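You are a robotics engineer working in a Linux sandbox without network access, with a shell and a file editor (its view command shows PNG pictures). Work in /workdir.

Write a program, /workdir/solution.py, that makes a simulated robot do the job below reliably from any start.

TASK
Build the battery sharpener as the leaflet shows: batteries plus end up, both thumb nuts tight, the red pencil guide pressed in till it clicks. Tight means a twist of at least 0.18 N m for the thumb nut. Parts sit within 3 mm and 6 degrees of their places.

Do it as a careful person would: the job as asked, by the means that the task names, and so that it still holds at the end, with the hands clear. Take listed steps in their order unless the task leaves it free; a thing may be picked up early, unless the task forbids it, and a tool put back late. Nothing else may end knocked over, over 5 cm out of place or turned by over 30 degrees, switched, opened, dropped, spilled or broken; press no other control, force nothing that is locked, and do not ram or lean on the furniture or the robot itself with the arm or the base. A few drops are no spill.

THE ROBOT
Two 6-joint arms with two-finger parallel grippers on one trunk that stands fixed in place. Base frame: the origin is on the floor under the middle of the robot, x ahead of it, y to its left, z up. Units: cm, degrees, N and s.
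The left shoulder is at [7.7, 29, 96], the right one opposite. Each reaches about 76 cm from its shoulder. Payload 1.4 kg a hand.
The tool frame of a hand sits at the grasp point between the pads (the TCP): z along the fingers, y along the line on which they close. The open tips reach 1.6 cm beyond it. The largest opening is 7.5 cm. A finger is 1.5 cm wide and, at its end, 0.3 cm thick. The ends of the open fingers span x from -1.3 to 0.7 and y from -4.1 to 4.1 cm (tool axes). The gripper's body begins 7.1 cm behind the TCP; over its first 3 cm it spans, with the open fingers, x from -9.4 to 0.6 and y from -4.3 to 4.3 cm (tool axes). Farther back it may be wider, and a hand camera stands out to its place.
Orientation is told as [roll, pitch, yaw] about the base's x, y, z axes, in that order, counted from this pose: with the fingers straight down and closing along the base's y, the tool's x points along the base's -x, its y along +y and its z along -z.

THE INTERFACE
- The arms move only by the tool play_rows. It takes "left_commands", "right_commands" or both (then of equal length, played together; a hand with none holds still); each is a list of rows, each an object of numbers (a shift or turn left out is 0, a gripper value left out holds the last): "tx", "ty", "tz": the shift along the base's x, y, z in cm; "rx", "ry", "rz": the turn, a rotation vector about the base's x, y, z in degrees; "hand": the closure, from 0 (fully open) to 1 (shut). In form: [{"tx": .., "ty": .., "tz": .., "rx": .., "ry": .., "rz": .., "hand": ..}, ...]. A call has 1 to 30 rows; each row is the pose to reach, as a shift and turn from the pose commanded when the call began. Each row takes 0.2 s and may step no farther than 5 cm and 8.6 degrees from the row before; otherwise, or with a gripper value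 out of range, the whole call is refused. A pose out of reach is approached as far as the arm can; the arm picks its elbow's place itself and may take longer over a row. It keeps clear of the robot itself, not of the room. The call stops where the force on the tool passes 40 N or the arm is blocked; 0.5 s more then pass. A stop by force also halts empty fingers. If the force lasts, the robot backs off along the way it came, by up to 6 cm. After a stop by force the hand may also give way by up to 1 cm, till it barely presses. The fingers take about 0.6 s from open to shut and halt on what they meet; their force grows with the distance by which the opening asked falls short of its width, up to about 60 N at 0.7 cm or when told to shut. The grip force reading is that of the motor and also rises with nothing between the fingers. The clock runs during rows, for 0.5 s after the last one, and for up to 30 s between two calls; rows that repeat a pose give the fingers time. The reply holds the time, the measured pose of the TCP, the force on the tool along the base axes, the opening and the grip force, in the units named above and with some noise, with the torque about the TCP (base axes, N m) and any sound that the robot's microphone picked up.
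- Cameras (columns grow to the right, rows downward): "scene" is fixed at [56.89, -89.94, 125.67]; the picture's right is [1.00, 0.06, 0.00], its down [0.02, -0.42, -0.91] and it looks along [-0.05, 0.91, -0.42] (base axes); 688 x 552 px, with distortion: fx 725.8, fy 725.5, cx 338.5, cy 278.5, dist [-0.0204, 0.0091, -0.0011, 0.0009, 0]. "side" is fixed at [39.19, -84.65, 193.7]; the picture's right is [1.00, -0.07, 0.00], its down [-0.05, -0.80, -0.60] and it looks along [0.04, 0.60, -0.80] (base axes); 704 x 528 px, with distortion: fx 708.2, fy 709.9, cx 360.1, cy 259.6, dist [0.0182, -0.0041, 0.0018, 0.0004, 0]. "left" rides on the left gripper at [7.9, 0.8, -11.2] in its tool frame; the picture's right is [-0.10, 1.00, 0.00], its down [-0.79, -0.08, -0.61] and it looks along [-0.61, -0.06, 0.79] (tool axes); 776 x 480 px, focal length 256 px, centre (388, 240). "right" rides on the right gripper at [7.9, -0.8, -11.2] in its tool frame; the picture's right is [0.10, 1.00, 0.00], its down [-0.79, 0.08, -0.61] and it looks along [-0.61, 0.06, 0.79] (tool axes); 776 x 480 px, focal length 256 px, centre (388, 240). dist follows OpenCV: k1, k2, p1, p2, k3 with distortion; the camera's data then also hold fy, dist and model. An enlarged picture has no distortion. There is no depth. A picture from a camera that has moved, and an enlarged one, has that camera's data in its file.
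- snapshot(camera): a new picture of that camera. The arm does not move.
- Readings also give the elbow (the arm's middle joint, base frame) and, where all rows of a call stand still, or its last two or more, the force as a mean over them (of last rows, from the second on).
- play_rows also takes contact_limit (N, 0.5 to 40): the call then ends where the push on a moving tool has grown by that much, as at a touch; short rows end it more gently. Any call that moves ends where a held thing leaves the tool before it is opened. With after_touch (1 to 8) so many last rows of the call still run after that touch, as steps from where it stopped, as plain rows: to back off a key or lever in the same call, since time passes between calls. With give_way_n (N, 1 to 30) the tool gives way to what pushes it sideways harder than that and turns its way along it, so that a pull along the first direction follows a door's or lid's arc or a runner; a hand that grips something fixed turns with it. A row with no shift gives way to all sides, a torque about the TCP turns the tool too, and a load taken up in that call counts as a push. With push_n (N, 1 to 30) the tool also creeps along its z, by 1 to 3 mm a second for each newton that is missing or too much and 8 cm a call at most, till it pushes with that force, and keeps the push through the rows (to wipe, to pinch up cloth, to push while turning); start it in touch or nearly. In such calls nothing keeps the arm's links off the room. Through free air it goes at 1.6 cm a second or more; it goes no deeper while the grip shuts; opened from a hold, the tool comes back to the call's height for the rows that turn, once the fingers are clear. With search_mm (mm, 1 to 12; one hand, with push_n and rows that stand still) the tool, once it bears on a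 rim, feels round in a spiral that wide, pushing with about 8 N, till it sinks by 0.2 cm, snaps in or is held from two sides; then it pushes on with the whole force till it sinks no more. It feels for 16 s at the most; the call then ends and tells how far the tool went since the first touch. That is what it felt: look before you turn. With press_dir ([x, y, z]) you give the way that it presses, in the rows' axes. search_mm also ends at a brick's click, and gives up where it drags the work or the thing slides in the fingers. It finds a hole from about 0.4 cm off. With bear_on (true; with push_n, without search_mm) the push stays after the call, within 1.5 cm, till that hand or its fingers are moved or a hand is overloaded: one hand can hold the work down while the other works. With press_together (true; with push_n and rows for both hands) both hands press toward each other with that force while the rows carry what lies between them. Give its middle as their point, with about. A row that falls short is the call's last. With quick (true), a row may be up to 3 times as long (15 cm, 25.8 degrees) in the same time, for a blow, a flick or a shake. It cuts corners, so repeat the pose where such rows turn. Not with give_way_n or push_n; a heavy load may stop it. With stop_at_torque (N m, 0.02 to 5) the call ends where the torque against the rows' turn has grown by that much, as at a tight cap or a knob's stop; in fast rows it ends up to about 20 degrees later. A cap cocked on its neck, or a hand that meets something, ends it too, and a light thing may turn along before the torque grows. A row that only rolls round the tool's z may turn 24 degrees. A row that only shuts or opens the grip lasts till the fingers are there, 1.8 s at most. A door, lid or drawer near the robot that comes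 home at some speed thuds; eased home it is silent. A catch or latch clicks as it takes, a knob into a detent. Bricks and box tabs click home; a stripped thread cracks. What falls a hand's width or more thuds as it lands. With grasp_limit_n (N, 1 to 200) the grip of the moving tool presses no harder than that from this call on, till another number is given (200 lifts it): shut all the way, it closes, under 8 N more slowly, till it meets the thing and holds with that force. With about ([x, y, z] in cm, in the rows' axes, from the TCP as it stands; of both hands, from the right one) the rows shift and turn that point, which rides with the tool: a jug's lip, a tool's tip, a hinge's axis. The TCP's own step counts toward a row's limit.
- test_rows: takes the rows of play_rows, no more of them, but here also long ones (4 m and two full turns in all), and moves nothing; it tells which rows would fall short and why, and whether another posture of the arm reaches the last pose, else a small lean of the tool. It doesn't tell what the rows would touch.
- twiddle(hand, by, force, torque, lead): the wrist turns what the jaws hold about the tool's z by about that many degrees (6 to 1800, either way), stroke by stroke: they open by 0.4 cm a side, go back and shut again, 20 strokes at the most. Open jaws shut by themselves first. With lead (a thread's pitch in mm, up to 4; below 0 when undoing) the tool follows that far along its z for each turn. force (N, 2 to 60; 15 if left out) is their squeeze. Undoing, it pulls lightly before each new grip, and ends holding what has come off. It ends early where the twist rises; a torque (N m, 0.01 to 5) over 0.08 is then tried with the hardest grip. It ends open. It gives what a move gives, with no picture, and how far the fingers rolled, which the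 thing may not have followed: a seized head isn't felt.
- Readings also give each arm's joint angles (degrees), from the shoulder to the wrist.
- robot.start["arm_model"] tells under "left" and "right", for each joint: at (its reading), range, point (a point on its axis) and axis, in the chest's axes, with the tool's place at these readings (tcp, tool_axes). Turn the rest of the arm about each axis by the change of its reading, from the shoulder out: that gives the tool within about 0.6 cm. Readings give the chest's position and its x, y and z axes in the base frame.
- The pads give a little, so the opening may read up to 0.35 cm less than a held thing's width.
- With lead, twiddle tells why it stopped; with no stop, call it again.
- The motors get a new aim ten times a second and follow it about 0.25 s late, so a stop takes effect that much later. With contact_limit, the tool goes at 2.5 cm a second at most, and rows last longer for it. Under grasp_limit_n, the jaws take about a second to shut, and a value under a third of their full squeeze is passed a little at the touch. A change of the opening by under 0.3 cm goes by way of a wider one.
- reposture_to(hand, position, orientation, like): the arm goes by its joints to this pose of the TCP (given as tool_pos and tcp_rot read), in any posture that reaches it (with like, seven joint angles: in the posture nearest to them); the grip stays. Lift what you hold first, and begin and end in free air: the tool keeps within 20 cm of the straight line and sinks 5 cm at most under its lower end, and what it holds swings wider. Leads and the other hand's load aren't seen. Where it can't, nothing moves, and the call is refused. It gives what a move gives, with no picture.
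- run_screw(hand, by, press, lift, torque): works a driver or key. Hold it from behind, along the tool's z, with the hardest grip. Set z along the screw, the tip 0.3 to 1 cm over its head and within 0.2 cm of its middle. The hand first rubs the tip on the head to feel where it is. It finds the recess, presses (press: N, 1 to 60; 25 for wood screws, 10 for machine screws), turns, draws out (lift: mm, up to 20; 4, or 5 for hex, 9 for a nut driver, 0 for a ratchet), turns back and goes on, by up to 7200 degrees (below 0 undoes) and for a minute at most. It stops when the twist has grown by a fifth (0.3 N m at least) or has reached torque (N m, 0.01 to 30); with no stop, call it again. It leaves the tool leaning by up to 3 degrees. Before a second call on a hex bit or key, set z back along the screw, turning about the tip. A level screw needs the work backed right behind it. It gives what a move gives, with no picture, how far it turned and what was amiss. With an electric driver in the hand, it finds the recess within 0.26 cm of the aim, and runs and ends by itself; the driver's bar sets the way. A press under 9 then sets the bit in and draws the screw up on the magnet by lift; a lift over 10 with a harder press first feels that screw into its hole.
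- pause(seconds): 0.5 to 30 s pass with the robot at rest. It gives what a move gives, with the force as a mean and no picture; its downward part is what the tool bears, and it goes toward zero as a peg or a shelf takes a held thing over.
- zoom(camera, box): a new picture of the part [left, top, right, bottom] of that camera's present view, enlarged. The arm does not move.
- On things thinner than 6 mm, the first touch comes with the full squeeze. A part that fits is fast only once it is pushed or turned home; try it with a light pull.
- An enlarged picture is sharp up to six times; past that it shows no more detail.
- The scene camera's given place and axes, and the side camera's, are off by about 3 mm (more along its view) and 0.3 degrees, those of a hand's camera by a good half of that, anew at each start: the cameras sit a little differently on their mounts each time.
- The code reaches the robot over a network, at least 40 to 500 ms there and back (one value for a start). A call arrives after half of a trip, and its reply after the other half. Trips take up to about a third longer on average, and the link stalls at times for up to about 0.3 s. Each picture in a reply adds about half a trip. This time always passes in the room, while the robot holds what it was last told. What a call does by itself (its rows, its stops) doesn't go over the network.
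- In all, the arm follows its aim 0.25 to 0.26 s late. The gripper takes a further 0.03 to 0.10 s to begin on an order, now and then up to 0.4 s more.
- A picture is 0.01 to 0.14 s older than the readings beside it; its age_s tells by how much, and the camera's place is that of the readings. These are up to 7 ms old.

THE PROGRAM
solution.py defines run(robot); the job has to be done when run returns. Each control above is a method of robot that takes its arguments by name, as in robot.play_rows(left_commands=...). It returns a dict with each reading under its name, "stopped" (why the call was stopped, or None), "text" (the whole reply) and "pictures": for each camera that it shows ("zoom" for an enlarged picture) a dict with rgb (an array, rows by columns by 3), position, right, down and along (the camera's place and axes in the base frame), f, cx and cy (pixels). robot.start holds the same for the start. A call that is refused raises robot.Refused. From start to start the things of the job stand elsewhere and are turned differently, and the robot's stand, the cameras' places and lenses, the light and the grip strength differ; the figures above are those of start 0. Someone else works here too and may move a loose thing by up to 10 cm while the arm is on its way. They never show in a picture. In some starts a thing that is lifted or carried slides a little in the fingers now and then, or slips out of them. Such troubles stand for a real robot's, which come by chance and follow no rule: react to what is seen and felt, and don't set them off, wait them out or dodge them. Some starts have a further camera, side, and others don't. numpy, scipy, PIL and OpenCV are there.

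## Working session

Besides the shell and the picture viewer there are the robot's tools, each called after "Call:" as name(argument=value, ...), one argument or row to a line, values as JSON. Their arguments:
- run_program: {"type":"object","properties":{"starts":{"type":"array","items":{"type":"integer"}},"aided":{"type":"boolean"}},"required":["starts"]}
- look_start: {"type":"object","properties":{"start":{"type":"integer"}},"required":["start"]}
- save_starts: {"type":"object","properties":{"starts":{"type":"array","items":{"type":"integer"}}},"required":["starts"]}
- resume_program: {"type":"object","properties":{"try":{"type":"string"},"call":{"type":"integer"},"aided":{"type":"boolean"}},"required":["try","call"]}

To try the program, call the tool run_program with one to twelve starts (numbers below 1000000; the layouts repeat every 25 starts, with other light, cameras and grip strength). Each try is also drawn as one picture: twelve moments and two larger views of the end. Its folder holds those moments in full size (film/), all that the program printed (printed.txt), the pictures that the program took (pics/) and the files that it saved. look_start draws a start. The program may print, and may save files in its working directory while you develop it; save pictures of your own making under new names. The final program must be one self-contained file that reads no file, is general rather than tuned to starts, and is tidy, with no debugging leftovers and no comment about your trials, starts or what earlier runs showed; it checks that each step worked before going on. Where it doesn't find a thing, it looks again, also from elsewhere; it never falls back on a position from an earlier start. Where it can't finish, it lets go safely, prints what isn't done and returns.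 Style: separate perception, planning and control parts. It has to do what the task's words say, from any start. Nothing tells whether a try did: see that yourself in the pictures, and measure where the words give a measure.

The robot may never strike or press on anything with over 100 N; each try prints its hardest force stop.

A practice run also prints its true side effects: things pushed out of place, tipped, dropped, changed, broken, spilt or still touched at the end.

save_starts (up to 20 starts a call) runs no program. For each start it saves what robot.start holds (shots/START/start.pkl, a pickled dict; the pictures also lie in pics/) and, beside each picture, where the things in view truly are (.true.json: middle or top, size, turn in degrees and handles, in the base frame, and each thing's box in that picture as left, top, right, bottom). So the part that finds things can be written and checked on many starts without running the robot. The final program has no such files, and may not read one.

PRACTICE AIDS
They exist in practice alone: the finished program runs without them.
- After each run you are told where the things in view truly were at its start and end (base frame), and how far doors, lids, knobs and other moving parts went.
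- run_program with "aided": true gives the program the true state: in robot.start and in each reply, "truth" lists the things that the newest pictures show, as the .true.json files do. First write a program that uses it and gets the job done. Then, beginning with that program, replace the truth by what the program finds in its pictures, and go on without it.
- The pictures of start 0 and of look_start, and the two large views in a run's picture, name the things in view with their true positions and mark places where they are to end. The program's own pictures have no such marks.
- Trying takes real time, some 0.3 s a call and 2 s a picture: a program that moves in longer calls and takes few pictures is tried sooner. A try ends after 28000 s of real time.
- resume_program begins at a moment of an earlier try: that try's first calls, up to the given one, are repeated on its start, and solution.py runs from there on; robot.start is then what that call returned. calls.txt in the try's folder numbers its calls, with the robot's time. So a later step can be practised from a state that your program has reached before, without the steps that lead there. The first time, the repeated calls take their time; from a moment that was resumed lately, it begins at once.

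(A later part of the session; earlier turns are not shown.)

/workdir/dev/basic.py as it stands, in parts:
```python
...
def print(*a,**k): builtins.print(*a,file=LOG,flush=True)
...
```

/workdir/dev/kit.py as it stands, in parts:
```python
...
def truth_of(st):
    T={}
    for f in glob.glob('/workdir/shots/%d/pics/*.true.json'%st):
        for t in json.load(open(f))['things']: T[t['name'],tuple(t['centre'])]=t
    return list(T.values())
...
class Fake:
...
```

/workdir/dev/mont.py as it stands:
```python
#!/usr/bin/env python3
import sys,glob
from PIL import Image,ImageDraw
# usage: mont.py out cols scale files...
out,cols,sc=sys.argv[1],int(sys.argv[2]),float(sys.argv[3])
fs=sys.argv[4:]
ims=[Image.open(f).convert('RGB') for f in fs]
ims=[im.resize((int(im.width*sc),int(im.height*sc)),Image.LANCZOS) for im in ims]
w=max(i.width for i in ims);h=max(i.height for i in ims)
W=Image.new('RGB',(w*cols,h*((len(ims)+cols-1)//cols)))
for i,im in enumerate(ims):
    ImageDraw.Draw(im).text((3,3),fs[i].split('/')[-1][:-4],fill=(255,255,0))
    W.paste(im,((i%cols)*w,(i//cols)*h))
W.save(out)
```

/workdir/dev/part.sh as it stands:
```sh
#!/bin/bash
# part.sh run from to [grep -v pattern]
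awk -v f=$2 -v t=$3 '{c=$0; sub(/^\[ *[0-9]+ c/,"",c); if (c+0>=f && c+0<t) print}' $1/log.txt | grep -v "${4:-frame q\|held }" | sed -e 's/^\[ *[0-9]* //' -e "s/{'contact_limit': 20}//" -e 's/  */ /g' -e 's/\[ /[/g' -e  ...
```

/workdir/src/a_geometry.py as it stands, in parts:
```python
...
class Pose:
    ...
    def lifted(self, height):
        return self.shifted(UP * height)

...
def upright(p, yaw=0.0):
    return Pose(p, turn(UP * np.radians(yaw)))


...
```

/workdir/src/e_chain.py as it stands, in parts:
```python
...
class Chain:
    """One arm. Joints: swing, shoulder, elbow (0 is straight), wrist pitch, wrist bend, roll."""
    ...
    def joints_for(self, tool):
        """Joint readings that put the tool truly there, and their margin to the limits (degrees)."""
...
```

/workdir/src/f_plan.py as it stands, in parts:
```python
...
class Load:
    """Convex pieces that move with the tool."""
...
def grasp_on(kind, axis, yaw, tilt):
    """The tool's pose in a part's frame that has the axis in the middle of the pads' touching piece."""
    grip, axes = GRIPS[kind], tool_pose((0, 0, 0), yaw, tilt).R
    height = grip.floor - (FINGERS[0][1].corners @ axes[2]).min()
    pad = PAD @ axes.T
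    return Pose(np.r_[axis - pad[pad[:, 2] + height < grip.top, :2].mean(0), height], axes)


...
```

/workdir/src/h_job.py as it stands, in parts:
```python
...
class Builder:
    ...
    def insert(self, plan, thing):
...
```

```bash
cd /workdir; dev/part.sh runs/022_start5 513 690 "frame q\|held \|mate q" 150 | awk 'NR<135'
```

```text
c513] standing hood q 0.78 333 shift [-0.27 -0.21 0.11] lean 0.24 223
c513] == hood direct left 4.67 [-9. 28.] [-9. 28.] 0
c514] . r 30 to [49.3 -15.43 104.83] err [0.14 0.09 -0.13] 0.3deg F [-1. 0. -2.] T [0.03 -0.06 -0.02] w 4.52 
c515] . r 24 to [29. -39.02 104.83] err [0.05 0.04 0.01] 0.1deg F [-0. 1. 0.] T [0. -0.03 0.] w 4.52 
c516] . l 2 to [29. 38.98 104.83] err [-0.03 0.01 -0.2] 0.3deg F [0. -0. 0.] T [-0.02 0. 0.] w 5.37 
c517] . l 16 to [47.14 25.67 87.95] err [-0.1 0.01 -0.04] 0.2deg F [-3. -0. 0.] T [-0.01 0.02 -0.03] w 5.37 
c518] standing hood q 0.83 455 shift [-0.13 0.2 0.11] lean 0.33 224
c519] . l 2 to [47.05 25.88 88.06] err [-0.04 -0.03 -0.16] 0.2deg F [2. -1. 1.] T [-0.03 0.03 -0.02] w 5.37 
c520] . l 7 to [47.05 25.88 85.21] err [-0.05 -0.04 -0.07] 0.3deg F [-0. 1. 2.] T [-0.04 0.01 -0.01] w 5.37 
c521] standing hood q 0.84 454 shift [-0. 0.04 0.1] lean 0.27 225
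c522] . l 2 to [47.15 25.94 85.28] err [-0.06 0.03 -0.1] 0.4deg F [-2. -0. 0.] T [-0.04 0. -0.01] w 5.37 
c523] . l 3 to [47.15 25.94 85.28] err [-0.05 -0.02 -0.1] 0.4deg F [-0. -0. 0.] T [0.08 -0.01 -0.02] w 3.48 {'grasp_limit_n': 60} 
c524] . l 4 to [47.04 25.91 86.71] err [-0.36 0.1 -0.52] 0.6deg F [0. 1. -4.] T [0.01 0.01 0.01] w 3.48 
c526] . l 24 to [44.73 3.01 98.65] err [-0.35 0.29 -0.53] 1.2deg F [5. -3. -2.] T [0.07 0.09 -0.02] w 3.48 
c527] . l 11 to [45.07 2.72 98.59] err [-0.34 0.18 -0.33] 1.0deg F [-3. 3. -4.] T [0.09 -0.01 -0.04] w 3.48 
c529] OFF [-0.01 -0.06 11.66] lean 1.32 yaw 0.43
c530] . l 11 to [45.07 2.95 97.74] err [-0.34 0.28 -0.51] 1.2deg F [1. -2. -1.] T [0.07 0.03 0.01] w 3.48 
c532] OFF [-0.13 -0.02 10.48] lean 0.17 yaw 0.10
c533] . l 11 to [45.08 2.83 98.05] err [-0.34 0.27 -0.43] 1.1deg F [-2. 2. -3.] T [0.08 -0.01 0.] w 3.48 
c535] OFF [0.03 -0.02 11.06] lean 0.04 yaw 0.15
c536] . l 23 to [45.08 2.83 96.68] err [-0.32 0.32 -0.46] 1.3deg F [-2. 1. -3.] T [0.05 0. 0.] w 3.48 
c538] OFF [-0.02 0.06 9.57] lean 0.22 yaw -0.21
c539] . l 28 to [45.08 2.83 89.91] err [-0.41 0.36 -0.33] 1.2deg F [0. -0. -0.] T [0.14 0.02 0.01] w 3.48 
c541] OFF [-0.19 -0.24 2.86] lean 0.30 yaw 0.48
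c543] OFF [-0.23 -0.26 2.89] lean 0.29 yaw 0.48
c544] . l 11 to [45.38 2.67 89.81] err [-0.33 0.31 -0.37] 1.0deg F [1. -1. -1.] T [0.11 0.1 -0.03] w 3.48 
c546] OFF [-0.16 0.07 2.97] lean 0.17 yaw -0.07
c547] . l 11 to [45.31 2.54 89.69] err [-0.27 0.39 -0.29] 1.2deg F [-2. 2. -1.] T [0.17 0.04 0.05] w 3.48 
c549] OFF [-0.22 0.03 3.02] lean 0.19 yaw -0.19
c550] . l 11 to [45.28 2.44 89.58] err [-0.28 0.37 -0.27] 1.3deg F [1. -1. 1.] T [0.19 0.11 -0.04] w 3.48 
c552] OFF [0.16 0.16 2.53] lean 0.61 yaw -0.22
c553] . l 11 to [45.24 2.55 89.7] err [-0.24 0.32 -0.26] 1.0deg F [-3. 2. -2.] T [0.09 -0.01 0.01] w 3.48 
c555] OFF [-0.01 0.05 3.02] lean 0.05 yaw -0.02
c556] . l 23 to [45.24 2.55 88.29] err [0.38 0.2 0.64] 2.6deg F [-2. -0. 11.] T [0.68 0.13 -0.04] w 3.47 
c558] OFF [0.23 0.3 2.24] lean 2.60 yaw 0.45
c558] STUCK 1 2.24
c559] . l 19 to [45.24 2.54 88.57] err [0.03 0.2 -0.11] 0.8deg F [-4. 4. -2.] T [-0.02 -0.12 0.01] w 3.47 
c559] DAB 1
c561] OFF [-0.7 -0.71 2.63] lean 5.40 yaw 2.26
c562] . l 16 to [45.24 2.54 87.69] err [0.17 0.19 0.52] 1.4deg F [-8. 6. 10.] T [-0.46 -0.27 -0.28] w 3.47 
c564] OFF [0.11 0.15 1.74] lean 3.40 yaw 1.81
c565] . l 10 to [45.24 2.54 87.42] err [0.21 0.23 0.71] 1.5deg F [-7. 7. 12.] T [-0.4 -0.23 -0.28] w 3.47 
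c567] OFF [0.1 0.15 1.76] lean 3.39 yaw 1.58
c567] STUCK 1 1.76
c568] . l 19 to [45.25 2.54 87.79] err [0.23 0.23 0.45] 1.3deg F [-4. 5. 7.] T [-0.21 -0.19 -0.24] w 3.47 
c569] . l 19 to [45.25 2.46 87.79] err [0.2 0.28 0.43] 1.3deg F [-4. 6. 7.] T [-0.31 -0.19 -0.22] w 3.47 
c570] . l 19 to [45.31 2.63 87.79] err [0.24 0.2 0.41] 1.4deg F [-5. 4. 6.] T [-0.24 -0.24 -0.27] w 3.47 
c571] . l 19 to [45.11 2.52 87.79] err [0.33 0.22 0.41] 1.4deg F [-3. 6. 6.] T [-0.27 -0.25 -0.18] w 3.47 
c572] . l 19 to [45.38 2.46 87.79] err [0.21 0.27 0.43] 1.3deg F [-4. 6. 9.] T [-0.27 -0.13 -0.21] w 3.47 
c573] . l 19 to [45.2 2.72 87.79] err [0.35 0.19 0.38] 1.2deg F [-6. 5. 7.] T [-0.29 -0.32 -0.2] w 3.47 
c574] . l 19 to [45.15 2.37 87.79] err [0.23 0.33 0.46] 1.6deg F [-5. 6. 7.] T [-0.33 -0.29 -0.25] w 3.47 
c575] . l 19 to [45.44 2.61 87.79] err [0.05 0.2 0.42] 1.2deg F [-8. 7. 6.] T [-0.27 -0.39 -0.23] w 3.48 
c576] . l 19 to [45.04 2.63 87.79] err [0.36 0.21 0.39] 1.5deg F [2. -0. 7.] T [-0.08 -0.02 -0.16] w 3.48 
c577] . l 19 to [45.35 2.33 87.79] err [0.17 0.37 0.45] 1.5deg F [0. 1. 9.] T [-0.23 -0.06 -0.2] w 3.48 
c578] . l 19 to [45.32 2.79 87.79] err [0.24 0.07 0.38] 1.2deg F [-6. 6. 5.] T [-0.3 -0.25 -0.22] w 3.48 
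c579] . l 19 to [45.01 2.41 87.79] err [0.34 0.27 0.4] 1.8deg F [-4. 6. 7.] T [-0.28 -0.29 -0.19] w 3.48 
c581] OFF [0.12 0.18 1.71] lean 3.06 yaw 1.60
c581] STUCK 9 1.71
c582] . l 30 to [45.02 2.41 97.92] err [-0.22 0.3 -0.37] 1.0deg F [2. -2. -2.] T [0.1 0. 0.03] w 3.48 
c583] . l 11 to [45.02 2.41 97.92] err [-0.23 0.26 -0.34] 0.8deg F [2. -1. -0.] T [0.09 0.02 0.] w 3.48 
c585] OFF [0.23 -0.98 11.16] lean 4.64 yaw 1.86
c586] . l 12 to [45.21 2.48 97.73] err [-0.37 0.28 -0.42] 1.4deg F [2. -1. -1.] T [0.05 0.02 0.03] w 3.48 
c588] OFF [0.05 -0.15 10.5] lean 1.41 yaw 0.14
c589] . l 11 to [45.12 2.54 98.] err [-0.47 0.34 -0.54] 1.7deg F [-2. 2. -2.] T [0.07 0.01 0.] w 3.48 
c591] OFF [-0.09 -0.24 10.92] lean 1.61 yaw 0.27
c592] . l 11 to [45.11 2.59 97.96] err [-0.4 0.38 -0.56] 1.2deg F [2. -1. -1.] T [0.11 0.03 -0.02] w 3.48 
c594] OFF [0.02 -0.03 10.64] lean 1.06 yaw -0.35
c595] . l 11 to [45.19 2.52 98.11] err [-0.43 0.28 -0.5] 1.0deg F [-1. 2. -3.] T [0.05 0.05 -0.03] w 3.48 
c597] OFF [0.08 0.01 10.41] lean 2.93 yaw -0.95
c598] . l 14 to [45.19 2.52 97.4] err [-0.4 0.35 -0.47] 1.1deg F [1. -1. -1.] T [0.08 0.02 -0.03] w 3.48 
c600] OFF [-0.03 -0.02 9.87] lean 2.48 yaw -0.68
c601] . l 29 to [45.19 2.52 90.33] err [-0.47 0.29 -0.45] 1.2deg F [0. -1. -0.] T [0.11 0.06 -0.04] w 3.48 
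c603] OFF [0.03 0. 2.9] lean 2.63 yaw -1.22
c605] OFF [-0.01 -0.02 2.93] lean 2.61 yaw -1.23
c606] . l 11 to [45.58 2.25 90.3] err [-0.36 0.24 -0.44] 1.1deg F [-1. 0. -2.] T [0.05 0. -0.01] w 3.48 
c608] OFF [0.29 0.21 2.59] lean 0.89 yaw -0.07
c609] . l 11 to [45.54 2.39 90.47] err [-0.39 0.34 -0.5] 1.1deg F [2. -1. -1.] T [0.08 -0.01 -0.01] w 3.48 
c611] OFF [-0.19 -0.1 2.91] lean 0.79 yaw 0.35
c612] . l 11 to [45.53 2.3 90.41] err [-0.38 0.32 -0.51] 1.4deg F [1. -1. -2.] T [0.04 0.04 0.] w 3.48 
c614] OFF [-0.13 -0.09 2.88] lean 0.57 yaw 0.18
c615] . l 11 to [45.53 2.27 90.36] err [-0.36 0.26 -0.43] 1.0deg F [1. -0. 0.] T [0.07 0.02 0.] w 3.48 
c617] OFF [0.24 0.16 2.68] lean 0.84 yaw -0.16
c618] . l 19 to [45.53 2.27 89.29] err [-0.38 0.41 -0.44] 1.2deg F [-3. 1. -2.] T [0.1 -0.01 0.05] w 3.48 
c620] OFF [0.1 0.04 1.65] lean 0.11 yaw -0.15
c621] . l 17 to [45.53 2.27 88.35] err [-0.22 0.28 -0.] 0.5deg F [-5. 5. 3.] T [-0.14 -0.07 -0.11] w 3.48 
c623] OFF [0.56 0.53 0.98] lean 0.74 yaw -0.33
c624] . l 10 to [45.53 2.27 87.69] err [-0.18 0.3 0.5] 0.6deg F [-7. 6. 11.] T [-0.53 -0.13 -0.28] w 3.48 
c626] OFF [0.48 0.34 1.03] lean 0.64 yaw 0.93
c626] STUCK 1 1.03
c627] . l 19 to [45.53 2.26 88.02] err [-0.21 0.2 0.25] 1.0deg F [-6. 5. 8.] T [-0.33 -0.1 -0.32] w 3.48 
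c628] . l 19 to [45.54 2.18 88.02] err [-0.19 0.27 0.27] 1.2deg F [-6. 5. 8.] T [-0.37 -0.15 -0.3] w 3.48 
c629] . l 19 to [45.6 2.35 88.02] err [-0.14 0.24 0.29] 0.7deg F [-6. 5. 8.] T [-0.35 -0.2 -0.18] w 3.48 
c630] . l 19 to [45.39 2.24 88.02] err [-0.06 0.22 0.26] 0.8deg F [-6. 5. 6.] T [-0.23 -0.09 -0.19] w 3.48 
c631] . l 19 to [45.66 2.18 88.02] err [-0.18 0.23 0.3] 1.0deg F [-7. 6. 7.] T [-0.39 -0.09 -0.19] w 3.48 
c632] . l 19 to [45.48 2.44 88.02] err [-0. 0.17 0.28] 0.7deg F [-7. 5. 6.] T [-0.27 -0.1 -0.21] w 3.48 
c633] . l 19 to [45.44 2.09 88.02] err [-0.04 0.33 0.33] 1.4deg F [-7. 7. 8.] T [-0.33 -0.36 -0.33] w 3.48 
c634] . l 19 to [45.73 2.34 88.02] err [-0.15 0.16 0.32] 1.2deg F [-7. 6. 7.] T [-0.35 -0.21 -0.29] w 3.48 
c635] . l 19 to [45.32 2.35 88.02] err [0.03 0.11 0.29] 1.1deg F [-8. 6. 6.] T [-0.31 -0.22 -0.21] w 3.48 
c636] . l 19 to [45.63 2.05 88.02] err [-0.12 0.35 0.31] 1.1deg F [-7. 6. 10.] T [-0.43 -0.22 -0.22] w 3.48 
c637] . l 19 to [45.6 2.51 88.02] err [-0.01 0.09 0.27] 0.6deg F [-6. 5. 6.] T [-0.24 -0.23 -0.13] w 3.48 
c638] . l 19 to [45.3 2.13 88.02] err [0.11 0.23 0.32] 1.1deg F [-5. 5. 7.] T [-0.27 -0.14 -0.23] w 3.48 
c640] OFF [0.49 0.36 1.03] lean 0.64 yaw 1.05
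c640] STUCK 9 1.03
c641] . l 30 to [45.3 2.13 98.92] err [-0.31 0.31 -0.5] 1.1deg F [2. -1. -1.] T [0.07 0. 0.] w 3.48 
c642] . l 11 to [45.3 2.13 98.92] err [-0.36 0.27 -0.47] 1.1deg F [-1. 1. -3.] T [0.09 -0.02 0.05] w 3.48 
c644] OFF [0.13 -0.53 11.44] lean 2.18 yaw 0.60
c645] . l 11 to [45.42 2.35 98.36] err [-0.39 0.3 -0.49] 1.5deg F [0. -0. -2.] T [0.06 0.02 -0.01] w 3.48 
c647] OFF [0. -0.1 11.06] lean 1.54 yaw 0.20
c648] . l 11 to [45.33 2.49 98.19] err [-0.38 0.28 -0.53] 1.4deg F [2. 1. -2.] T [0.13 0.04 -0.04] w 3.48 
c650] OFF [0.03 0.04 10.9] lean 0.48 yaw -0.12
c651] . l 11 to [45.28 2.55 98.18] err [-0.35 0.26 -0.53] 1.4deg F [-1. 1. -3.] T [0.06 0.04 -0.03] w 3.48 
c653] OFF [-0.08 -0.07 11.17] lean 0.49 yaw -0.80
c654] . l 11 to [45.26 2.55 98.03] err [-0.35 0.29 -0.56] 1.5deg F [0. -0. -2.] T [0.09 0.01 -0.03] w 3.48 
c656] OFF [-0.09 -0.12 11.04] lean 0.41 yaw -0.62
c657] . l 22 to [45.26 2.55 96.69] err [-0.36 0.36 -0.56] 1.6deg F [2. -2. -2.] T [0.11 0.04 0.01] w 3.48 
c659] OFF [-0.14 0.01 9.4] lean 0.71 yaw 1.02
c660] . l 28 to [45.26 2.55 90.09] err [-0.34 0.34 -0.48] 1.4deg F [2. -2. -0.] T [0.11 0.05 -0.03] w 3.48 
c662] OFF [-0.28 -0.1 3.13] lean 0.59 yaw 0.32
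c664] OFF [-0.31 -0.11 3.16] lean 0.60 yaw 0.31
c665] . l 11 to [45.35 2.35 89.69] err [-0.2 0.33 -0.39] 1.1deg F [-2. 1. -2.] T [0.04 -0.03 0.] w 3.48 
c667] OFF [0.25 0.29 2.74] lean 1.17 yaw -0.15
c668] . l 11 to [45.3 2.49 89.75] err [-0.34 0.34 -0.48] 1.2deg F [-2. 2. -2.] T [0.13 0.02 0.] w 3.48 
c670] OFF [0.06 -0.2 2.68] lean 0.50 yaw 0.25
c671] . l 11 to [45.36 2.5 89.81] err [-0.39 0.32 -0.58] 1.4deg F [1. -2. -2.] T [0.1 0.03 0.02] w 3.48 
c673] OFF [-0.02 -0.13 2.59] lean 0.27 yaw 0.03
c674] . l 18 to [45.36 2.5 88.82] err [-0.41 0.37 -0.42] 1.3deg F [1. -2. -1.] T [0.1 0.03 -0.02] w 3.48 
c676] OFF [0.16 -0.03 1.57] lean 0.23 yaw 0.14
c677] . l 14 to [45.36 2.5 88.1] err [-0.41 0.33 -0.46] 1.4deg F [2. -1. -1.] T [0.06 0.06 0.02] w 3.48 
c679] OFF [0.07 -0.59 0.89] lean 1.17 yaw 0.10
c680] . l 10 to [45.36 2.5 87.23] err [-0.46 0.37 -0.47] 1.4deg F [-3. 3. -1.] T [0.09 0.09 -0.02] w 3.48 
c682] OFF [-0.11 -0.12 0.05] lean 0.43 yaw 0.21
c683] . l 1 to [45.36 2.5 87.35] err [-0.42 0.29 -0.48] 1.3deg F [-2. 2. -2.] T [0.07 0.01 0.01] w 3.48 
c684] . l 2 to [45.36 2.5 87.35] err [-0.05 0.06 -0.24] 0.2deg F [-1. 1. -1.] T [-0.02 0.02 0.] w 4.53 
c685] BED [0.1 0.09] 317
```

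```bash
cd /workdir; dev/part.sh runs/022_start5 529 625 "^NOTHING" 130 | grep "frame q\|held " | sed -e 's/pinch.*\] / /' | awk '/held/{h=$0;next}{print $0, "|", h}' | sed -e 's/c[0-9]*\] held hood//' | cut -c1-170
```

```text
c529] frame q 0.72 268 shift [0.38 -0.27 -0.11 -0.95 -0.99 -0.34] 228 |  q 0.82 439 change [-0.02 -0.03 0.03 0.11 -0.02 -0.02]  227
c532] frame q 0.71 266 shift [-0.06 0.1 0.25 0.36 0.15 0.19] 230 |  q 0.82 439 change [-0. -0. 0. -0. -0. -0.01]  229
c535] frame q 0.67 284 shift [0.06 -0.08 -0.19 -0.29 -0.07 -0.08] 232 |  q 0.81 439 change [-0. -0.01 -0.01 0.03 -0.03 -0.01]  231
c538] frame q 0.71 264 shift [-0.09 0.03 0.11 -0.08 -0.01 0.46] 234 |  q 0.82 440 change [0. 0.01 0.01 -0.05 0.03 -0.02]  233
c541] frame q 0.87 118 shift [-0.07 0.06 0.15 -0.01 0.31 -0.08] 236 |  q 0.81 438 change [0.05 0.04 -0.04 -0.24 0.21 -0.12]  235
c543] frame q 0.86 118 shift [-0.06 0.03 0.13 -0. 0.31 -0.09] 238 |  q 0.82 438 change [-0. -0. -0. 0.01 -0.01 0.]  237
c546] frame q 0.85 188 shift [0.01 -0.18 -0.06 0.05 -0.11 -0.14] 240 |  q 0.82 438 change [0. -0. -0. -0. 0. -0.01]  239
c549] frame q 0.83 192 shift [0.06 -0.26 -0.15 0.09 -0.24 -0.09] 242 |  q 0.82 438 change [-0. 0. -0. -0.03 0.01 -0.01]  241
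c552] frame q 0.82 124 shift [-0.17 0.01 0.24 0.09 0.46 -0.15] 244 |  q 0.82 438 change [0.02 -0. -0.01 0. 0.11 -0.04]  243
c555] frame q 0.86 186 shift [0.02 -0.19 -0.09 -0.09 0.03 -0.03] 246 |  q 0.83 438 change [-0. -0. -0. 0.01 -0.01 -0.]  245
c558] frame q 0.82 148 shift [-0.22 0.22 0.1 0.22 0.67 -0.06] 248 |  q 0.82 428 change [0.8 0.02 -0.41 -0.68 5.4 -1.18]  247
c561] frame q 0.85 100 shift [0.43 -0.84 -0.64 0.04 -0.77 -0.15] 250 |  q 0.82 431 change [-0.01 0.01 0. -0.05 -0.03 -0.02]  249
c564] frame q 0.82 100 shift [-0.32 -0.08 -0.05 0.06 0.48 -0.25] 252 |  q 0.82 431 change [-0.02 -0.02 -0. 0.08 -0.06 -0.08]  251
c567] frame q 0.82 100 shift [-0.28 -0.08 -0.12 0.08 0.47 -0.23] 254 |  q 0.83 430 change [-0. -0.04 -0.03 0.2 0.05 -0.15]  253
c581] frame q 0.83 104 shift [-0.33 -0.16 -0.02 0.03 0.47 -0.16] 256 |  q 0.83 429 change [-0.04 -0.04 -0. 0.1 -0.12 -0.26]  255
c585] frame q 0.67 172 shift [0.35 0.05 -0.05 0.74 0.16 -0.] 258 |  q 0.83 426 change [-0.06 -0.03 0.05 0.19 -0.24 0.04]  257
c588] frame q 0.66 224 shift [0.04 0.13 0.33 0.01 -0.89 -0.37] 260 |  q 0.82 427 change [-0.01 -0. 0.01 0.03 -0.04 0.01]  259
c591] frame q 0.65 214 shift [0.16 -0.15 -0.25 -0.63 -0.58 -0.38] 262 |  q 0.83 427 change [0. 0. 0. -0.02 0.01 -0.01]  261
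c594] frame q 0.61 246 shift [-0.19 0.2 0.28 0.76 1.07 0.53] 264 |  q 0.83 427 change [-0.01 0. -0. -0.01 -0.03 0.]  263
c597] frame q 0.64 238 shift [-0.37 0.24 0.4 1.36 1.75 0.84] 266 |  q 0.83 427 change [-0. -0. 0. -0.01 0.01 -0.01]  265
c600] frame q 0.62 236 shift [0.06 -0.06 -0.18 -0.2 -0.28 -0.21] 268 |  q 0.83 427 change [-0. 0. 0. -0.03 -0.01 -0.]  267
c603] frame q 0.84 124 shift [0.02 -0.12 -0.22 -0.08 0.08 0.47] 270 |  q 0.80 427 change [0.05 0.04 -0.05 -0.25 0.19 -0.12]  269
c605] frame q 0.84 120 shift [0.04 -0.16 -0.26 -0.07 0.07 0.49] 272 |  q 0.80 427 change [0. 0. 0. -0.02 0.01 -0.01]  271
c608] frame q 0.81 162 shift [-0.06 0.01 -0.05 0.1 0.68 0.48] 274 |  q 0.79 427 change [-0.04 -0.01 0.03 0.11 -0.17 0.08]  273
c611] frame q 0.82 106 shift [0.12 -0.18 -0.27 -0.07 -0.03 0.53] 276 |  q 0.80 427 change [0.03 0.01 -0.02 -0.12 0.14 -0.09]  275
c614] frame q 0.81 106 shift [0.15 -0.2 -0.33 -0.06 -0.02 0.57] 278 |  q 0.80 427 change [0. 0. 0. -0.02 0. -0.01]  277
c617] frame q 0.82 158 shift [-0.02 0.03 -0.05 0.09 0.59 0.5] 280 |  q 0.78 427 change [-0.03 -0. 0.02 0.09 -0.16 0.08]  279
c620] frame q 0.89 92 shift [0.07 0.05 -0.11 -0.01 -0.05 0.67] 282 |  q 0.81 427 change [0.03 0.01 -0.02 -0.1 0.14 -0.1]  281
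c623] frame q 0.42 266 shift [-0.11 0.27 0.09 0.28 -0.37 0.71] 284 |  q 0.81 422 change [-0.01 -0. 0. 0.01 -0.03 -0.]  283
```

```bash
cd /workdir/runs/022_start5/ov; python3 ../../../dev/mont.py /tmp/m.jpg 2 0.9 230_* 242_* 244_* 284_*
```

```text
(no output)
```

View /tmp/m.jpg

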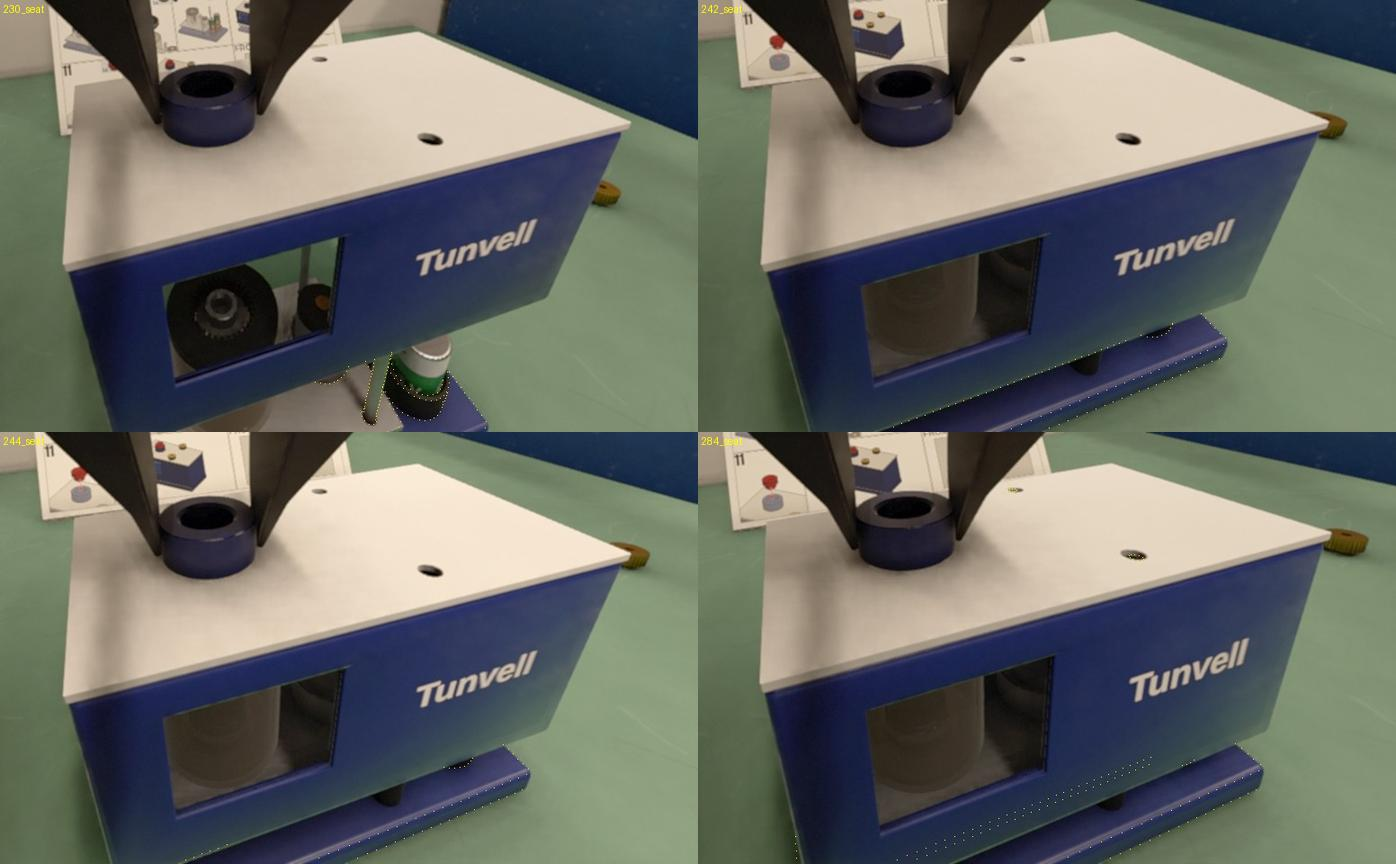

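```bash
cd /workdir; cat src/c_vision.py
```

```text
from b_models import *
# ======================================================================================
# Perception, part 1: laying the edges of a model on those of a picture
# ======================================================================================


def camera_pose(picture):
    return Pose(picture["position"], proper(np.transpose([picture["right"], picture["down"], picture["along"]])))


class View:
    """A picture with its pinhole camera; screens are convex things that may hide the scene."""

    def __init__(self, rgb, focal, centre, pose, screens=()):
        self.rgb, self.focal, self.centre, self.pose, self.screens = rgb, focal, np.array(centre), pose, screens
        self.size = np.array(rgb.shape[1::-1])

    @classmethod
    def of(cls, picture, pose=None, screens=()):
        rgb, focal, centre = np.ascontiguousarray(picture["rgb"]), picture["f"], (picture["cx"], picture["cy"])
        if picture.get("dist") is not None:
            lens = np.array([[focal, 0, centre[0]], [0, picture["fy"], centre[1]], [0, 0, 1]])
            plain = np.array([[focal, 0, centre[0]], [0, focal, centre[1]], [0, 0, 1]])
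            rgb = cv2.undistort(rgb, lens, np.array(picture["dist"], float), None, plain)
        return cls(rgb, focal, centre, pose or camera_pose(picture), screens)

    def place(self, pose):
        """Puts the camera right; the screens go with it."""
        move = pose @ self.pose.inverse()
        self.pose, self.screens = pose, [screen.at(move) for screen in self.screens]

    def project(self, points):
        """Pixel coordinates and depths."""
        local = (np.asarray(points) - self.pose.p) @ self.pose.R
        return self.focal * local[..., :2] / np.maximum(local[..., 2:], 1e-3) + self.centre - 0.5, local[..., 2]

    def rays(self, pixels):
        return np.c_[(pixels + 0.5 - self.centre) / self.focal, np.ones(len(pixels))] @ self.pose.R.T

    def shows(self, pixels, depths, border=3):
        return (depths > 2) & (pixels > border).all(-1) & (pixels < self.size - 1 - border).all(-1)

    def scale_at(self, point):
        """Pixels to a cm."""
        return self.focal / max(2.0, (point - self.pose.p) @ self.pose.R[:, 2])

    @functools.lru_cache(4)
    def slopes(self, blur):
        """Colour gradients along x and along y, relative to the local brightness."""
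        soft = cv2.GaussianBlur(self.rgb.astype(np.float32), (0, 0), blur)
        grey = cv2.transform(soft, np.full((1, 3), 1 / 3))
        level = (cv2.GaussianBlur(grey, (0, 0), 3 * blur) + 20) / float(1.25 * np.hypot(blur, 0.8))
        tone = cv2.transform(soft, 1.5 * np.eye(3) - 0.5 / 3)
        step = np.array([[-1, 0, 1]], np.float32)
        return [cv2.filter2D(tone, -1, kernel) / level[..., None] for kernel in (step, step.T)]


def pick_pixels(image, pixels):
    """Bilinear samples of an image at a 2-d array of pixel coordinates."""
    pixels = np.ascontiguousarray(pixels, np.float32)
    return cv2.remap(image, pixels, None, cv2.INTER_LINEAR, borderMode=cv2.BORDER_REPLICATE)


def line_points(a, b, step):
    a, b = np.array(a, float), np.array(b, float)
    count = int(np.clip(np.linalg.norm(b - a) / step, 2, 40))
    return a + np.outer((np.arange(count) + 0.7) / (count + 0.4), b - a), np.tile(unit(b - a), (count, 1))


def ring_points(radius, angles, z):
    return np.c_[radius * np.cos(angles), radius * np.sin(angles), np.full(len(angles), z)]


def edge_points(edge, eye, step):
    """Points and tangents along a model edge, as seen from eye."""
    if isinstance(edge, Line):
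        return line_points(edge.a, edge.b, step)
    if isinstance(edge, Rim):
        count = int(np.clip(2 * np.pi * edge.radius / step, 10, 72))
        angles = (np.arange(count) + 0.5) * 2 * np.pi / count
        return ring_points(edge.radius, angles, edge.z) + (edge.x, edge.y, 0), ring_points(1, angles + np.pi / 2, 0)
    if isinstance(edge, Flanks):
        toward = eye[:2] - (edge.x, edge.y)
        aside = np.arccos(min(1.0, edge.radius / np.linalg.norm(toward)))
        left, right = ring_points(edge.radius, np.arctan2(toward[1], toward[0]) + np.array([aside, -aside]), 0)
        low, high = np.array([edge.x, edge.y, edge.z0]), np.array([edge.x, edge.y, edge.z1])
        pair = line_points(left + low, left + high, step), line_points(right + high, right + low, step)
        return tuple(np.vstack(part) for part in zip(*pair))
    pitch = 2 * np.pi / edge.count
    angles = np.arange(edge.count) * pitch
    corners = [ring_points(radius, angles + share * pitch / 2, edge.z) for radius, share in (
        (edge.root, -edge.root_share), (edge.tip, -edge.tip_share), (edge.tip, edge.tip_share), (edge.root, edge.root_share))]
    starts, ends = np.vstack(corners[:3]), np.vstack(corners[1:])
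    return (starts + ends) / 2, (ends - starts) / np.linalg.norm(ends - starts, axis=1, keepdims=True)


def slab_span(origin, rays, low, high):
    rays = np.where(np.abs(rays) < 1e-9, 1e-9, rays)
    a, b = (low - origin) / rays, (high - origin) / rays
    return np.minimum(a, b), np.maximum(a, b)


def disc_span(origin, rays, radius):
    a, b = (rays * rays).sum(1) + 1e-12, rays @ origin
    square = b * b - a * (origin @ origin - radius * radius)
    root = np.sqrt(np.maximum(square, 0))
    return np.where(square > 0, (-b - root) / a, np.inf), np.where(square > 0, (-b + root) / a, -np.inf)


def first_hit(solid, origin, rays, shrink=0.0):
    """Multiple of each ray at which it enters the solid; infinite where it misses."""
    near, far = slab_span(origin[2], rays[:, 2], solid.z0 + shrink, solid.z1 - shrink)
    flat = origin[:2] - (solid.x, solid.y)
    if isinstance(solid, Box):
        spans = [slab_span(flat[k], rays[:, k], shrink - half, half - shrink) for k, half in enumerate(solid[:2])]
    else:
        spans = [disc_span(flat, rays[:, :2], solid.radius - shrink)]
    for a, b in spans:
        near, far = np.maximum(near, a), np.minimum(far, b)
    if isinstance(solid, Tube) and solid.bore:
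        a, b = disc_span(flat, rays[:, :2], solid.bore + shrink)
        near = np.where((near >= a) & (near <= b), b, near)
    return np.where((near < far) & (near > 0), near, np.inf)


def hidden_from(eye, points, bodies, screens=(), shrink=0.06):
    """Which points are hidden by the bodies or the screens."""
    rays = points - eye
    lengths = (rays * rays).sum(1)
    hidden = np.zeros(len(points), bool)
    for body in bodies:
        middle, radius = ball_round(body.kind)
        toward = body.pose(middle) - eye
        nearest = np.clip(rays @ toward / lengths, 0, 1)
        close = np.flatnonzero(nearest * (nearest * lengths - 2 * rays @ toward) + toward @ toward < radius ** 2)
        if len(close):
            origin, local = (eye - body.pose.p) @ body.pose.R, rays[close] @ body.pose.R
            for solid in body.shape.solids:
                hidden[close] |= first_hit(solid, origin, local, shrink) < 1
    for planes in (screen.faces for screen in screens):
        along, room = rays @ planes[:, :3].T, -(planes[:, :3] @ eye + planes[:, 3])
        steps = room / np.where(np.abs(along) < 1e-9, 1e-9, along)
        near, far = np.where(along < 0, steps, 0).max(1), np.where(along >= 0, steps, 1).min(1)
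        hidden |= near < np.minimum(far, 1)
    return hidden


Outline = namedtuple("Outline", "points pixels normals pulls labels scales")


def outline(view, bodies, others, pivot, spacing=5.0):
    """Visible edge points of the bodies; pulls are the pixels that a twist moves each across its edge."""
    points, tangents, labels = [], [], []
    for body in bodies:
        eye, step = body.pose.inverse()(view.pose.p), spacing / view.scale_at(body.pose.p)
        for edge in body.shape.edges:
            local, along = edge_points(edge, eye, step)
            labels.append(np.full(len(local), len(labels)))
            points.append(body.pose(local))
            tangents.append(along @ body.pose.R.T)
    points, tangents, labels = np.vstack(points), np.vstack(tangents), np.concatenate(labels)
    pixels, depths = view.project(points)
    keep = np.flatnonzero(view.shows(pixels, depths))
    keep = keep[~hidden_from(view.pose.p, points[keep], [*bodies, *others], view.screens)]
    points, pixels, depths = points[keep], pixels[keep], depths[keep]
    along = view.project(points + 0.01 * tangents[keep])[0] - pixels
    normals = np.c_[-along[:, 1], along[:, 0]] / (np.linalg.norm(along, axis=1, keepdims=True) + 1e-12)
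    pull = np.c_[normals * view.focal, -(normals * (pixels - view.centre)).sum(1)] / depths[:, None] @ view.pose.R.T
    return Outline(points, pixels, normals, np.c_[pull, np.cross(points - pivot, pull)], labels[keep], view.focal / depths)


def edge_strength(view, pixels, normals, blur):
    """Colour step across and along the edges at a 2-d array of pixels, one row for each normal."""
    x, y = (pick_pixels(slopes, pixels) for slopes in view.slopes(blur))
    nx, ny = normals.astype(np.float32).T[:, :, None, None]
    return np.linalg.norm(x * nx + y * ny, axis=2), np.linalg.norm(x * ny - y * nx, axis=2)


def edge_peaks(view, line, reach):
    """Offsets and weights of the picture's edges along each normal of an outline."""
    steps = np.arange(-reach - 1, reach + 2)
    across, along = edge_strength(view, line.pixels[:, None] + line.normals[:, None] * steps[:, None], line.normals,
                                  1.0 if reach < 11 else 2.0)
    before, peak, after = across[:, :-2], across[:, 1:-1], across[:, 2:]
    offsets = steps[1:-1] + np.clip(0.5 * (before - after) / np.minimum(before - 2 * peak + after, -1e-6), -0.5, 0.5)
    real = (peak > before) & (peak >= after) & (along[:, 1:-1] < 0.6 * peak)
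    return offsets, np.where(real, peak ** 2 / (peak ** 2 + 0.12 ** 2), 0)


def information_of(spread, axes):
    """The 6 x 6 information of six expected errors along and about these axes."""
    axes = np.kron(np.eye(2), axes)
    return axes @ np.diag(np.array(spread, float) ** -2) @ axes.T


Fit = namedtuple("Fit", "move information quality count")


def fit_edges(views, bodies, others, spread, reaches=(8, 4, 3), start=None):
    """The rigid move of the bodies that lays their edges on the pictures'.

    spread holds the six expected errors along and about the first body's axes, or their 6 x 6
    information in the room's axes. Each model edge may be a little off by itself.
    """
    pivot = bodies[0].pose.p
    prior = information_of(spread, bodies[0].pose.R) if np.ndim(spread) == 1 else spread
    twist = np.zeros(6) if start is None else np.array(start, float)
    for reach in reaches:
        moved = [body.at(body.pose.moved(twist, pivot)) for body in bodies]
        seen = [(view, outline(view, moved, others, pivot + twist[:3])) for view in views]
        seen = [(view, line) for view, line in seen if len(line.points) > 3]
        if not seen:
            return Fit(Pose(), np.zeros((6, 6)), 0.0, 0)
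        offsets, strengths = map(np.vstack, zip(*[edge_peaks(view, line, reach + 1) for view, line in seen]))
        pulls = np.vstack([line.pulls for _, line in seen])
        labels = np.concatenate([line.labels + 1000 * i for i, (_, line) in enumerate(seen)])
        members = (labels[:, None] == np.unique(labels)).astype(float)
        slack = np.hypot(0.25, 0.004 * np.concatenate([line.scales for _, line in seen]))
        design = np.c_[pulls, members * slack[:, None]]
        step = np.zeros(design.shape[1])
        for width in np.geomspace(0.6 * reach, max(0.8, 0.2 * reach), 6):
            votes = (strengths * np.exp(-0.5 * ((offsets - (design @ step)[:, None]) / width) ** 2)) ** 2
            total = votes.sum(1)
            targets, found = (votes * offsets).sum(1) / (total + 1e-12), total / (total + 0.1)
            weighted = design.T * found / width ** 2
            normal = weighted @ design + np.diag(np.r_[np.zeros(6), np.ones(len(step) - 6)])
            normal[:6, :6] += prior
            step = np.linalg.solve(normal, weighted @ targets - np.r_[prior @ twist, np.zeros(len(step) - 6)])
        twist = twist + step[:6]
    information = np.linalg.inv(np.linalg.inv(normal)[:6, :6]) - prior
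    return Fit(Pose().moved(twist, pivot), information, float(found.mean()), len(found))


def best_shift(view, bodies, others, radius):
    """The twist across the line of sight, within radius cm, that best lays the bodies on edges."""
    pivot = bodies[0].pose.p
    line = outline(view, bodies, others, pivot, spacing=8.0)
    if len(line.points) < 4:
        return np.zeros(6)
    scale = view.scale_at(pivot)
    stride = max(1.0, radius * scale / 20)
    steps = np.arange(-20, 21) * stride
    shifts = np.array([s for s in itertools.product(steps, steps) if np.hypot(*s) <= radius * scale + 1])
    across, along = edge_strength(view, line.pixels[:, None] + shifts * (line.scales / scale)[:, None, None],
                                  line.normals, 1.0 if stride < 1.8 else 2.0)
    strength = np.maximum(across - along, 0)
    scores = (strength / (strength + 0.2)).mean(0) * (1 - 0.15 * (shifts ** 2).sum(1) / (radius * scale + 1) ** 2)
    return np.r_[view.pose.R[:, :2] @ shifts[scores.argmax()] / scale, 0, 0, 0]


Sighting = namedtuple("Sighting", "pose quality count information")


def sight(views, bodies, others, spread, radius=0.0):
    """Where the first of these bodies, which move as one, is seen; it is sought within radius cm."""
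    first = bodies[0]
    teeth = [edge.count for edge in first.shape.edges if isinstance(edge, Teeth)]
    starts = [(np.zeros(6), (6, 4, 3))]
    if radius:
        starts.append((best_shift(views[0], bodies, others, radius), (14, 8, 4, 3)))
    fit = max((fit_edges(views, bodies, others, spread, reaches, start) for start, reaches in starts), key=lambda f: f.quality)
    pose = fit.move @ first.pose
    if teeth:
        phases = [pose @ upright((0, 0, 0), share * 360 / teeth[0]) for share in (0, 0.25, -0.25, 0.5)]
        fit, pose = max(((fit_edges(views, [first.at(phase)], others, spread, (5, 3)), phase) for phase in phases),
                        key=lambda pair: pair[0].quality)
        pose = fit.move @ pose
    return Sighting(pose, fit.quality, fit.count, fit.information)


def fit_mount(view, opening):
    """The camera's pose on the gripper, from a view of the open fingers that is posed in the tool's frame."""
    fingers = [Body("fingertip", Pose((0, sign * opening / 2, 0), np.diag([1, sign, 1]))) for sign in (1, -1)]
    prior = information_of((0.2, 0.2, 0.4, 0.003, 0.003, 0.003), view.pose.R)
    starts = [np.r_[view.pose.R @ shift, 0, 0, 0] for shift in itertools.product((-0.2, 0.2), (-0.15, 0.15), (-0.3, 0.3))]
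    fit = max((fit_edges([view], fingers, [], prior, (14, 8, 4, 3), start) for start in starts), key=lambda f: f.quality)
    return fit.move.inverse() @ view.pose, fit.quality
```

```bash
cd /workdir; cat > /tmp/reach.py <<'E'
import sys;sys.path.insert(0,'/workdir/dev')
from kit import *
from h_job import *
st=Fake(1).start
ch=Chain(st,'left')
print(ch.foot,ch.links,ch.tip,np.degrees(ch.limits))
for kind,z0 in (('motor',74.6),('hood',74),('spacer',74),('battery',74),('gear deck',74)):
  out=[]
  for tilt in (42,49,56,63,70,77,84):
    g=grasp_on(kind,(0,0),0,tilt)
    r=[]
    for mar in (2.5,1,0):
      d=85
      while d>40 and min(ch.joints_for((upright((ch.foot[0]+d,ch.foot[1],z0))@g).lifted(h))[1] for h in (0,3))<mar: d-=.1
      r.append(round(d,1))
    t=upright((0,0,z0))@g
    out.append((tilt,r,round(t(Load.of(4).corners)[:,2].min()-74,1)))
  print(kind,out)
for s in range(13):
    st=Fake(s).start;T=truth_of(s)
    feet=[Chain(st,h).foot for h in ('left','right')]
    d=sorted([(round(min(np.linalg.norm(np.array(t['centre'][:2])-f[:2]) for f in feet),1),t['name']) for t in T if 'door' not in t['name'] and t['name']!='motor rest'])[::-1]
    print(s,feet[0],d[:4],d[-1])
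E
python3 /tmp/reach.py
```

```text
[ 6.01 30.01 95.98] [ 2.   26.4  25.22  7.4 ] [ 4.4   0.   16.63] [[-173.01  147.99]
 [ -87.99  118.01]
 [   0.    161.24]
 [ -74.24  101.76]
 [ -87.99   88.01]
 [-118.01  117.99]]
motor [(42, [66.3, 66.3, 66.3], np.float64(4.9)), (49, [69.0, 69.0, 69.0], np.float64(4.9)), (56, [71.5, 71.5, 71.5], np.float64(3.8)), (63, [73.6, 73.7, 73.7], np.float64(1.9)), (70, [75.2, 75.3, 75.3], np.float64(0.1)), (77, [76.3, 76.3, 76.3], np.float64(-1.7)), (84, [76.8, 76.9, 76.9], np.float64(-3.4))]
hood [(42, [65.3, 65.4, 65.4], np.float64(9.6)), (49, [68.2, 68.3, 68.3], np.float64(9.5)), (56, [70.9, 70.9, 70.9], np.float64(8.5)), (63, [73.2, 73.3, 73.3], np.float64(6.6)), (70, [75.2, 75.2, 75.3], np.float64(4.7)), (77, [76.7, 76.7, 76.7], np.float64(2.9)), (84, [77.5, 77.5, 77.6], np.float64(1.2))]
spacer [(42, [66.8, 66.9, 66.9], np.float64(0.6)), (49, [69.4, 69.4, 69.4], np.float64(0.5)), (56, [71.6, 71.7, 71.7], np.float64(-0.5)), (63, [73.4, 73.5, 73.5], np.float64(-2.4)), (70, [74.8, 74.8, 74.8], np.float64(-4.3)), (77, [75.6, 75.6, 75.6], np.float64(-6.1)), (84, [75.9, 75.9, 75.9], np.float64(-7.8))]
battery [(42, [66.5, 66.6, 66.6], np.float64(2.8)), (49, [69.2, 69.3, 69.3], np.float64(2.8)), (56, [71.6, 71.7, 71.7], np.float64(1.7)), (63, [73.6, 73.6, 73.6], np.float64(-0.2)), (70, [75.0, 75.1, 75.1], np.float64(-2.0)), (77, [76.0, 76.0, 76.0], np.float64(-3.8)), (84, [76.4, 76.4, 76.4], np.float64(-5.5))]
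gear deck [(42, [66.8, 66.9, 66.9], np.float64(0.6)), (49, [69.4, 69.5, 69.5], np.float64(0.6)), (56, [71.7, 71.7, 71.7], np.float64(-0.5)), (63, [73.4, 73.5, 73.5], np.float64(-2.4)), (70, [74.7, 74.8, 74.8], np.float64(-4.2)), (77, [75.6, 75.6, 75.6], np.float64(-6.0)), (84, [75.9, 75.9, 75.9], np.float64(-7.7))]
0 [ 6.   30.   96.01] [(np.float64(73.6), 'sharpener hood'), (np.float64(65.2), 'thumb nut'), (np.float64(64.7), 'battery'), (np.float64(58.9), 'thumb nut')] (np.float64(17.8), 'idler gear')
1 [ 6.01 30.01 95.98] [(np.float64(75.1), 'motor'), (np.float64(71.6), 'gear deck'), (np.float64(66.0), 'spacer'), (np.float64(61.1), 'spacer')] (np.float64(15.6), 'thumb nut')
2 [ 6.   30.02 95.99] [(np.float64(60.0), 'sharpener hood'), (np.float64(57.0), 'spacer'), (np.float64(55.7), 'gear deck'), (np.float64(54.1), 'motor')] (np.float64(32.5), 'drive gear')
3 [ 6.01 30.01 96.01] [(np.float64(56.3), 'gear deck'), (np.float64(52.1), 'sharpener hood'), (np.float64(51.5), 'battery'), (np.float64(49.9), 'sharpener base')] (np.float64(26.6), 'cutter head')
4 [ 5.99 30.   96.03] [(np.float64(69.4), 'sharpener hood'), (np.float64(65.0), 'thumb nut'), (np.float64(60.1), 'thumb nut'), (np.float64(58.5), 'ring gear')] (np.float64(17.7), 'spacer')
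5 [ 6.01 29.99 95.98] [(np.float64(62.7), 'sharpener hood'), (np.float64(62.6), 'sharpener base'), (np.float64(62.6), 'gear deck'), (np.float64(62.2), 'spacer')] (np.float64(34.6), 'ring gear')
6 [ 6.01 29.99 96.01] [(np.float64(62.6), 'sharpener hood'), (np.float64(60.7), 'sharpener base'), (np.float64(58.6), 'gear deck'), (np.float64(57.1), 'battery')] (np.float64(39.2), 'shavings cup')
7 [ 6.02 29.99 96.  ] [(np.float64(60.2), 'sharpener base'), (np.float64(59.6), 'gear deck'), (np.float64(58.6), 'sharpener hood'), (np.float64(50.0), 'battery')] (np.float64(34.7), 'ring gear')
8 [ 6.01 30.   96.  ] [(np.float64(71.6), 'sharpener hood'), (np.float64(61.7), 'sharpener base'), (np.float64(61.5), 'gear deck'), (np.float64(54.3), 'spacer')] (np.float64(34.7), 'shavings cup')
9 [ 6.02 30.   96.01] [(np.float64(62.0), 'spacer'), (np.float64(59.1), 'sharpener hood'), (np.float64(58.0), 'sharpener base'), (np.float64(58.0), 'gear deck')] (np.float64(38.5), 'drive gear')
10 [ 6.01 29.99 96.  ] [(np.float64(66.9), 'gear deck'), (np.float64(58.9), 'spacer'), (np.float64(51.7), 'battery'), (np.float64(51.4), 'sharpener hood')] (np.float64(25.5), 'cutter head')
11 [ 6.02 30.01 95.99] [(np.float64(65.0), 'battery'), (np.float64(63.7), 'sharpener hood'), (np.float64(62.1), 'gear deck'), (np.float64(55.9), 'sharpener base')] (np.float64(36.1), 'ring gear')
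12 [ 6.01 29.99 96.  ] [(np.float64(68.9), 'sharpener hood'), (np.float64(60.1), 'gear deck'), (np.float64(57.7), 'motor'), (np.float64(57.1), 'sharpener base')] (np.float64(36.6), 'shavings cup')
```

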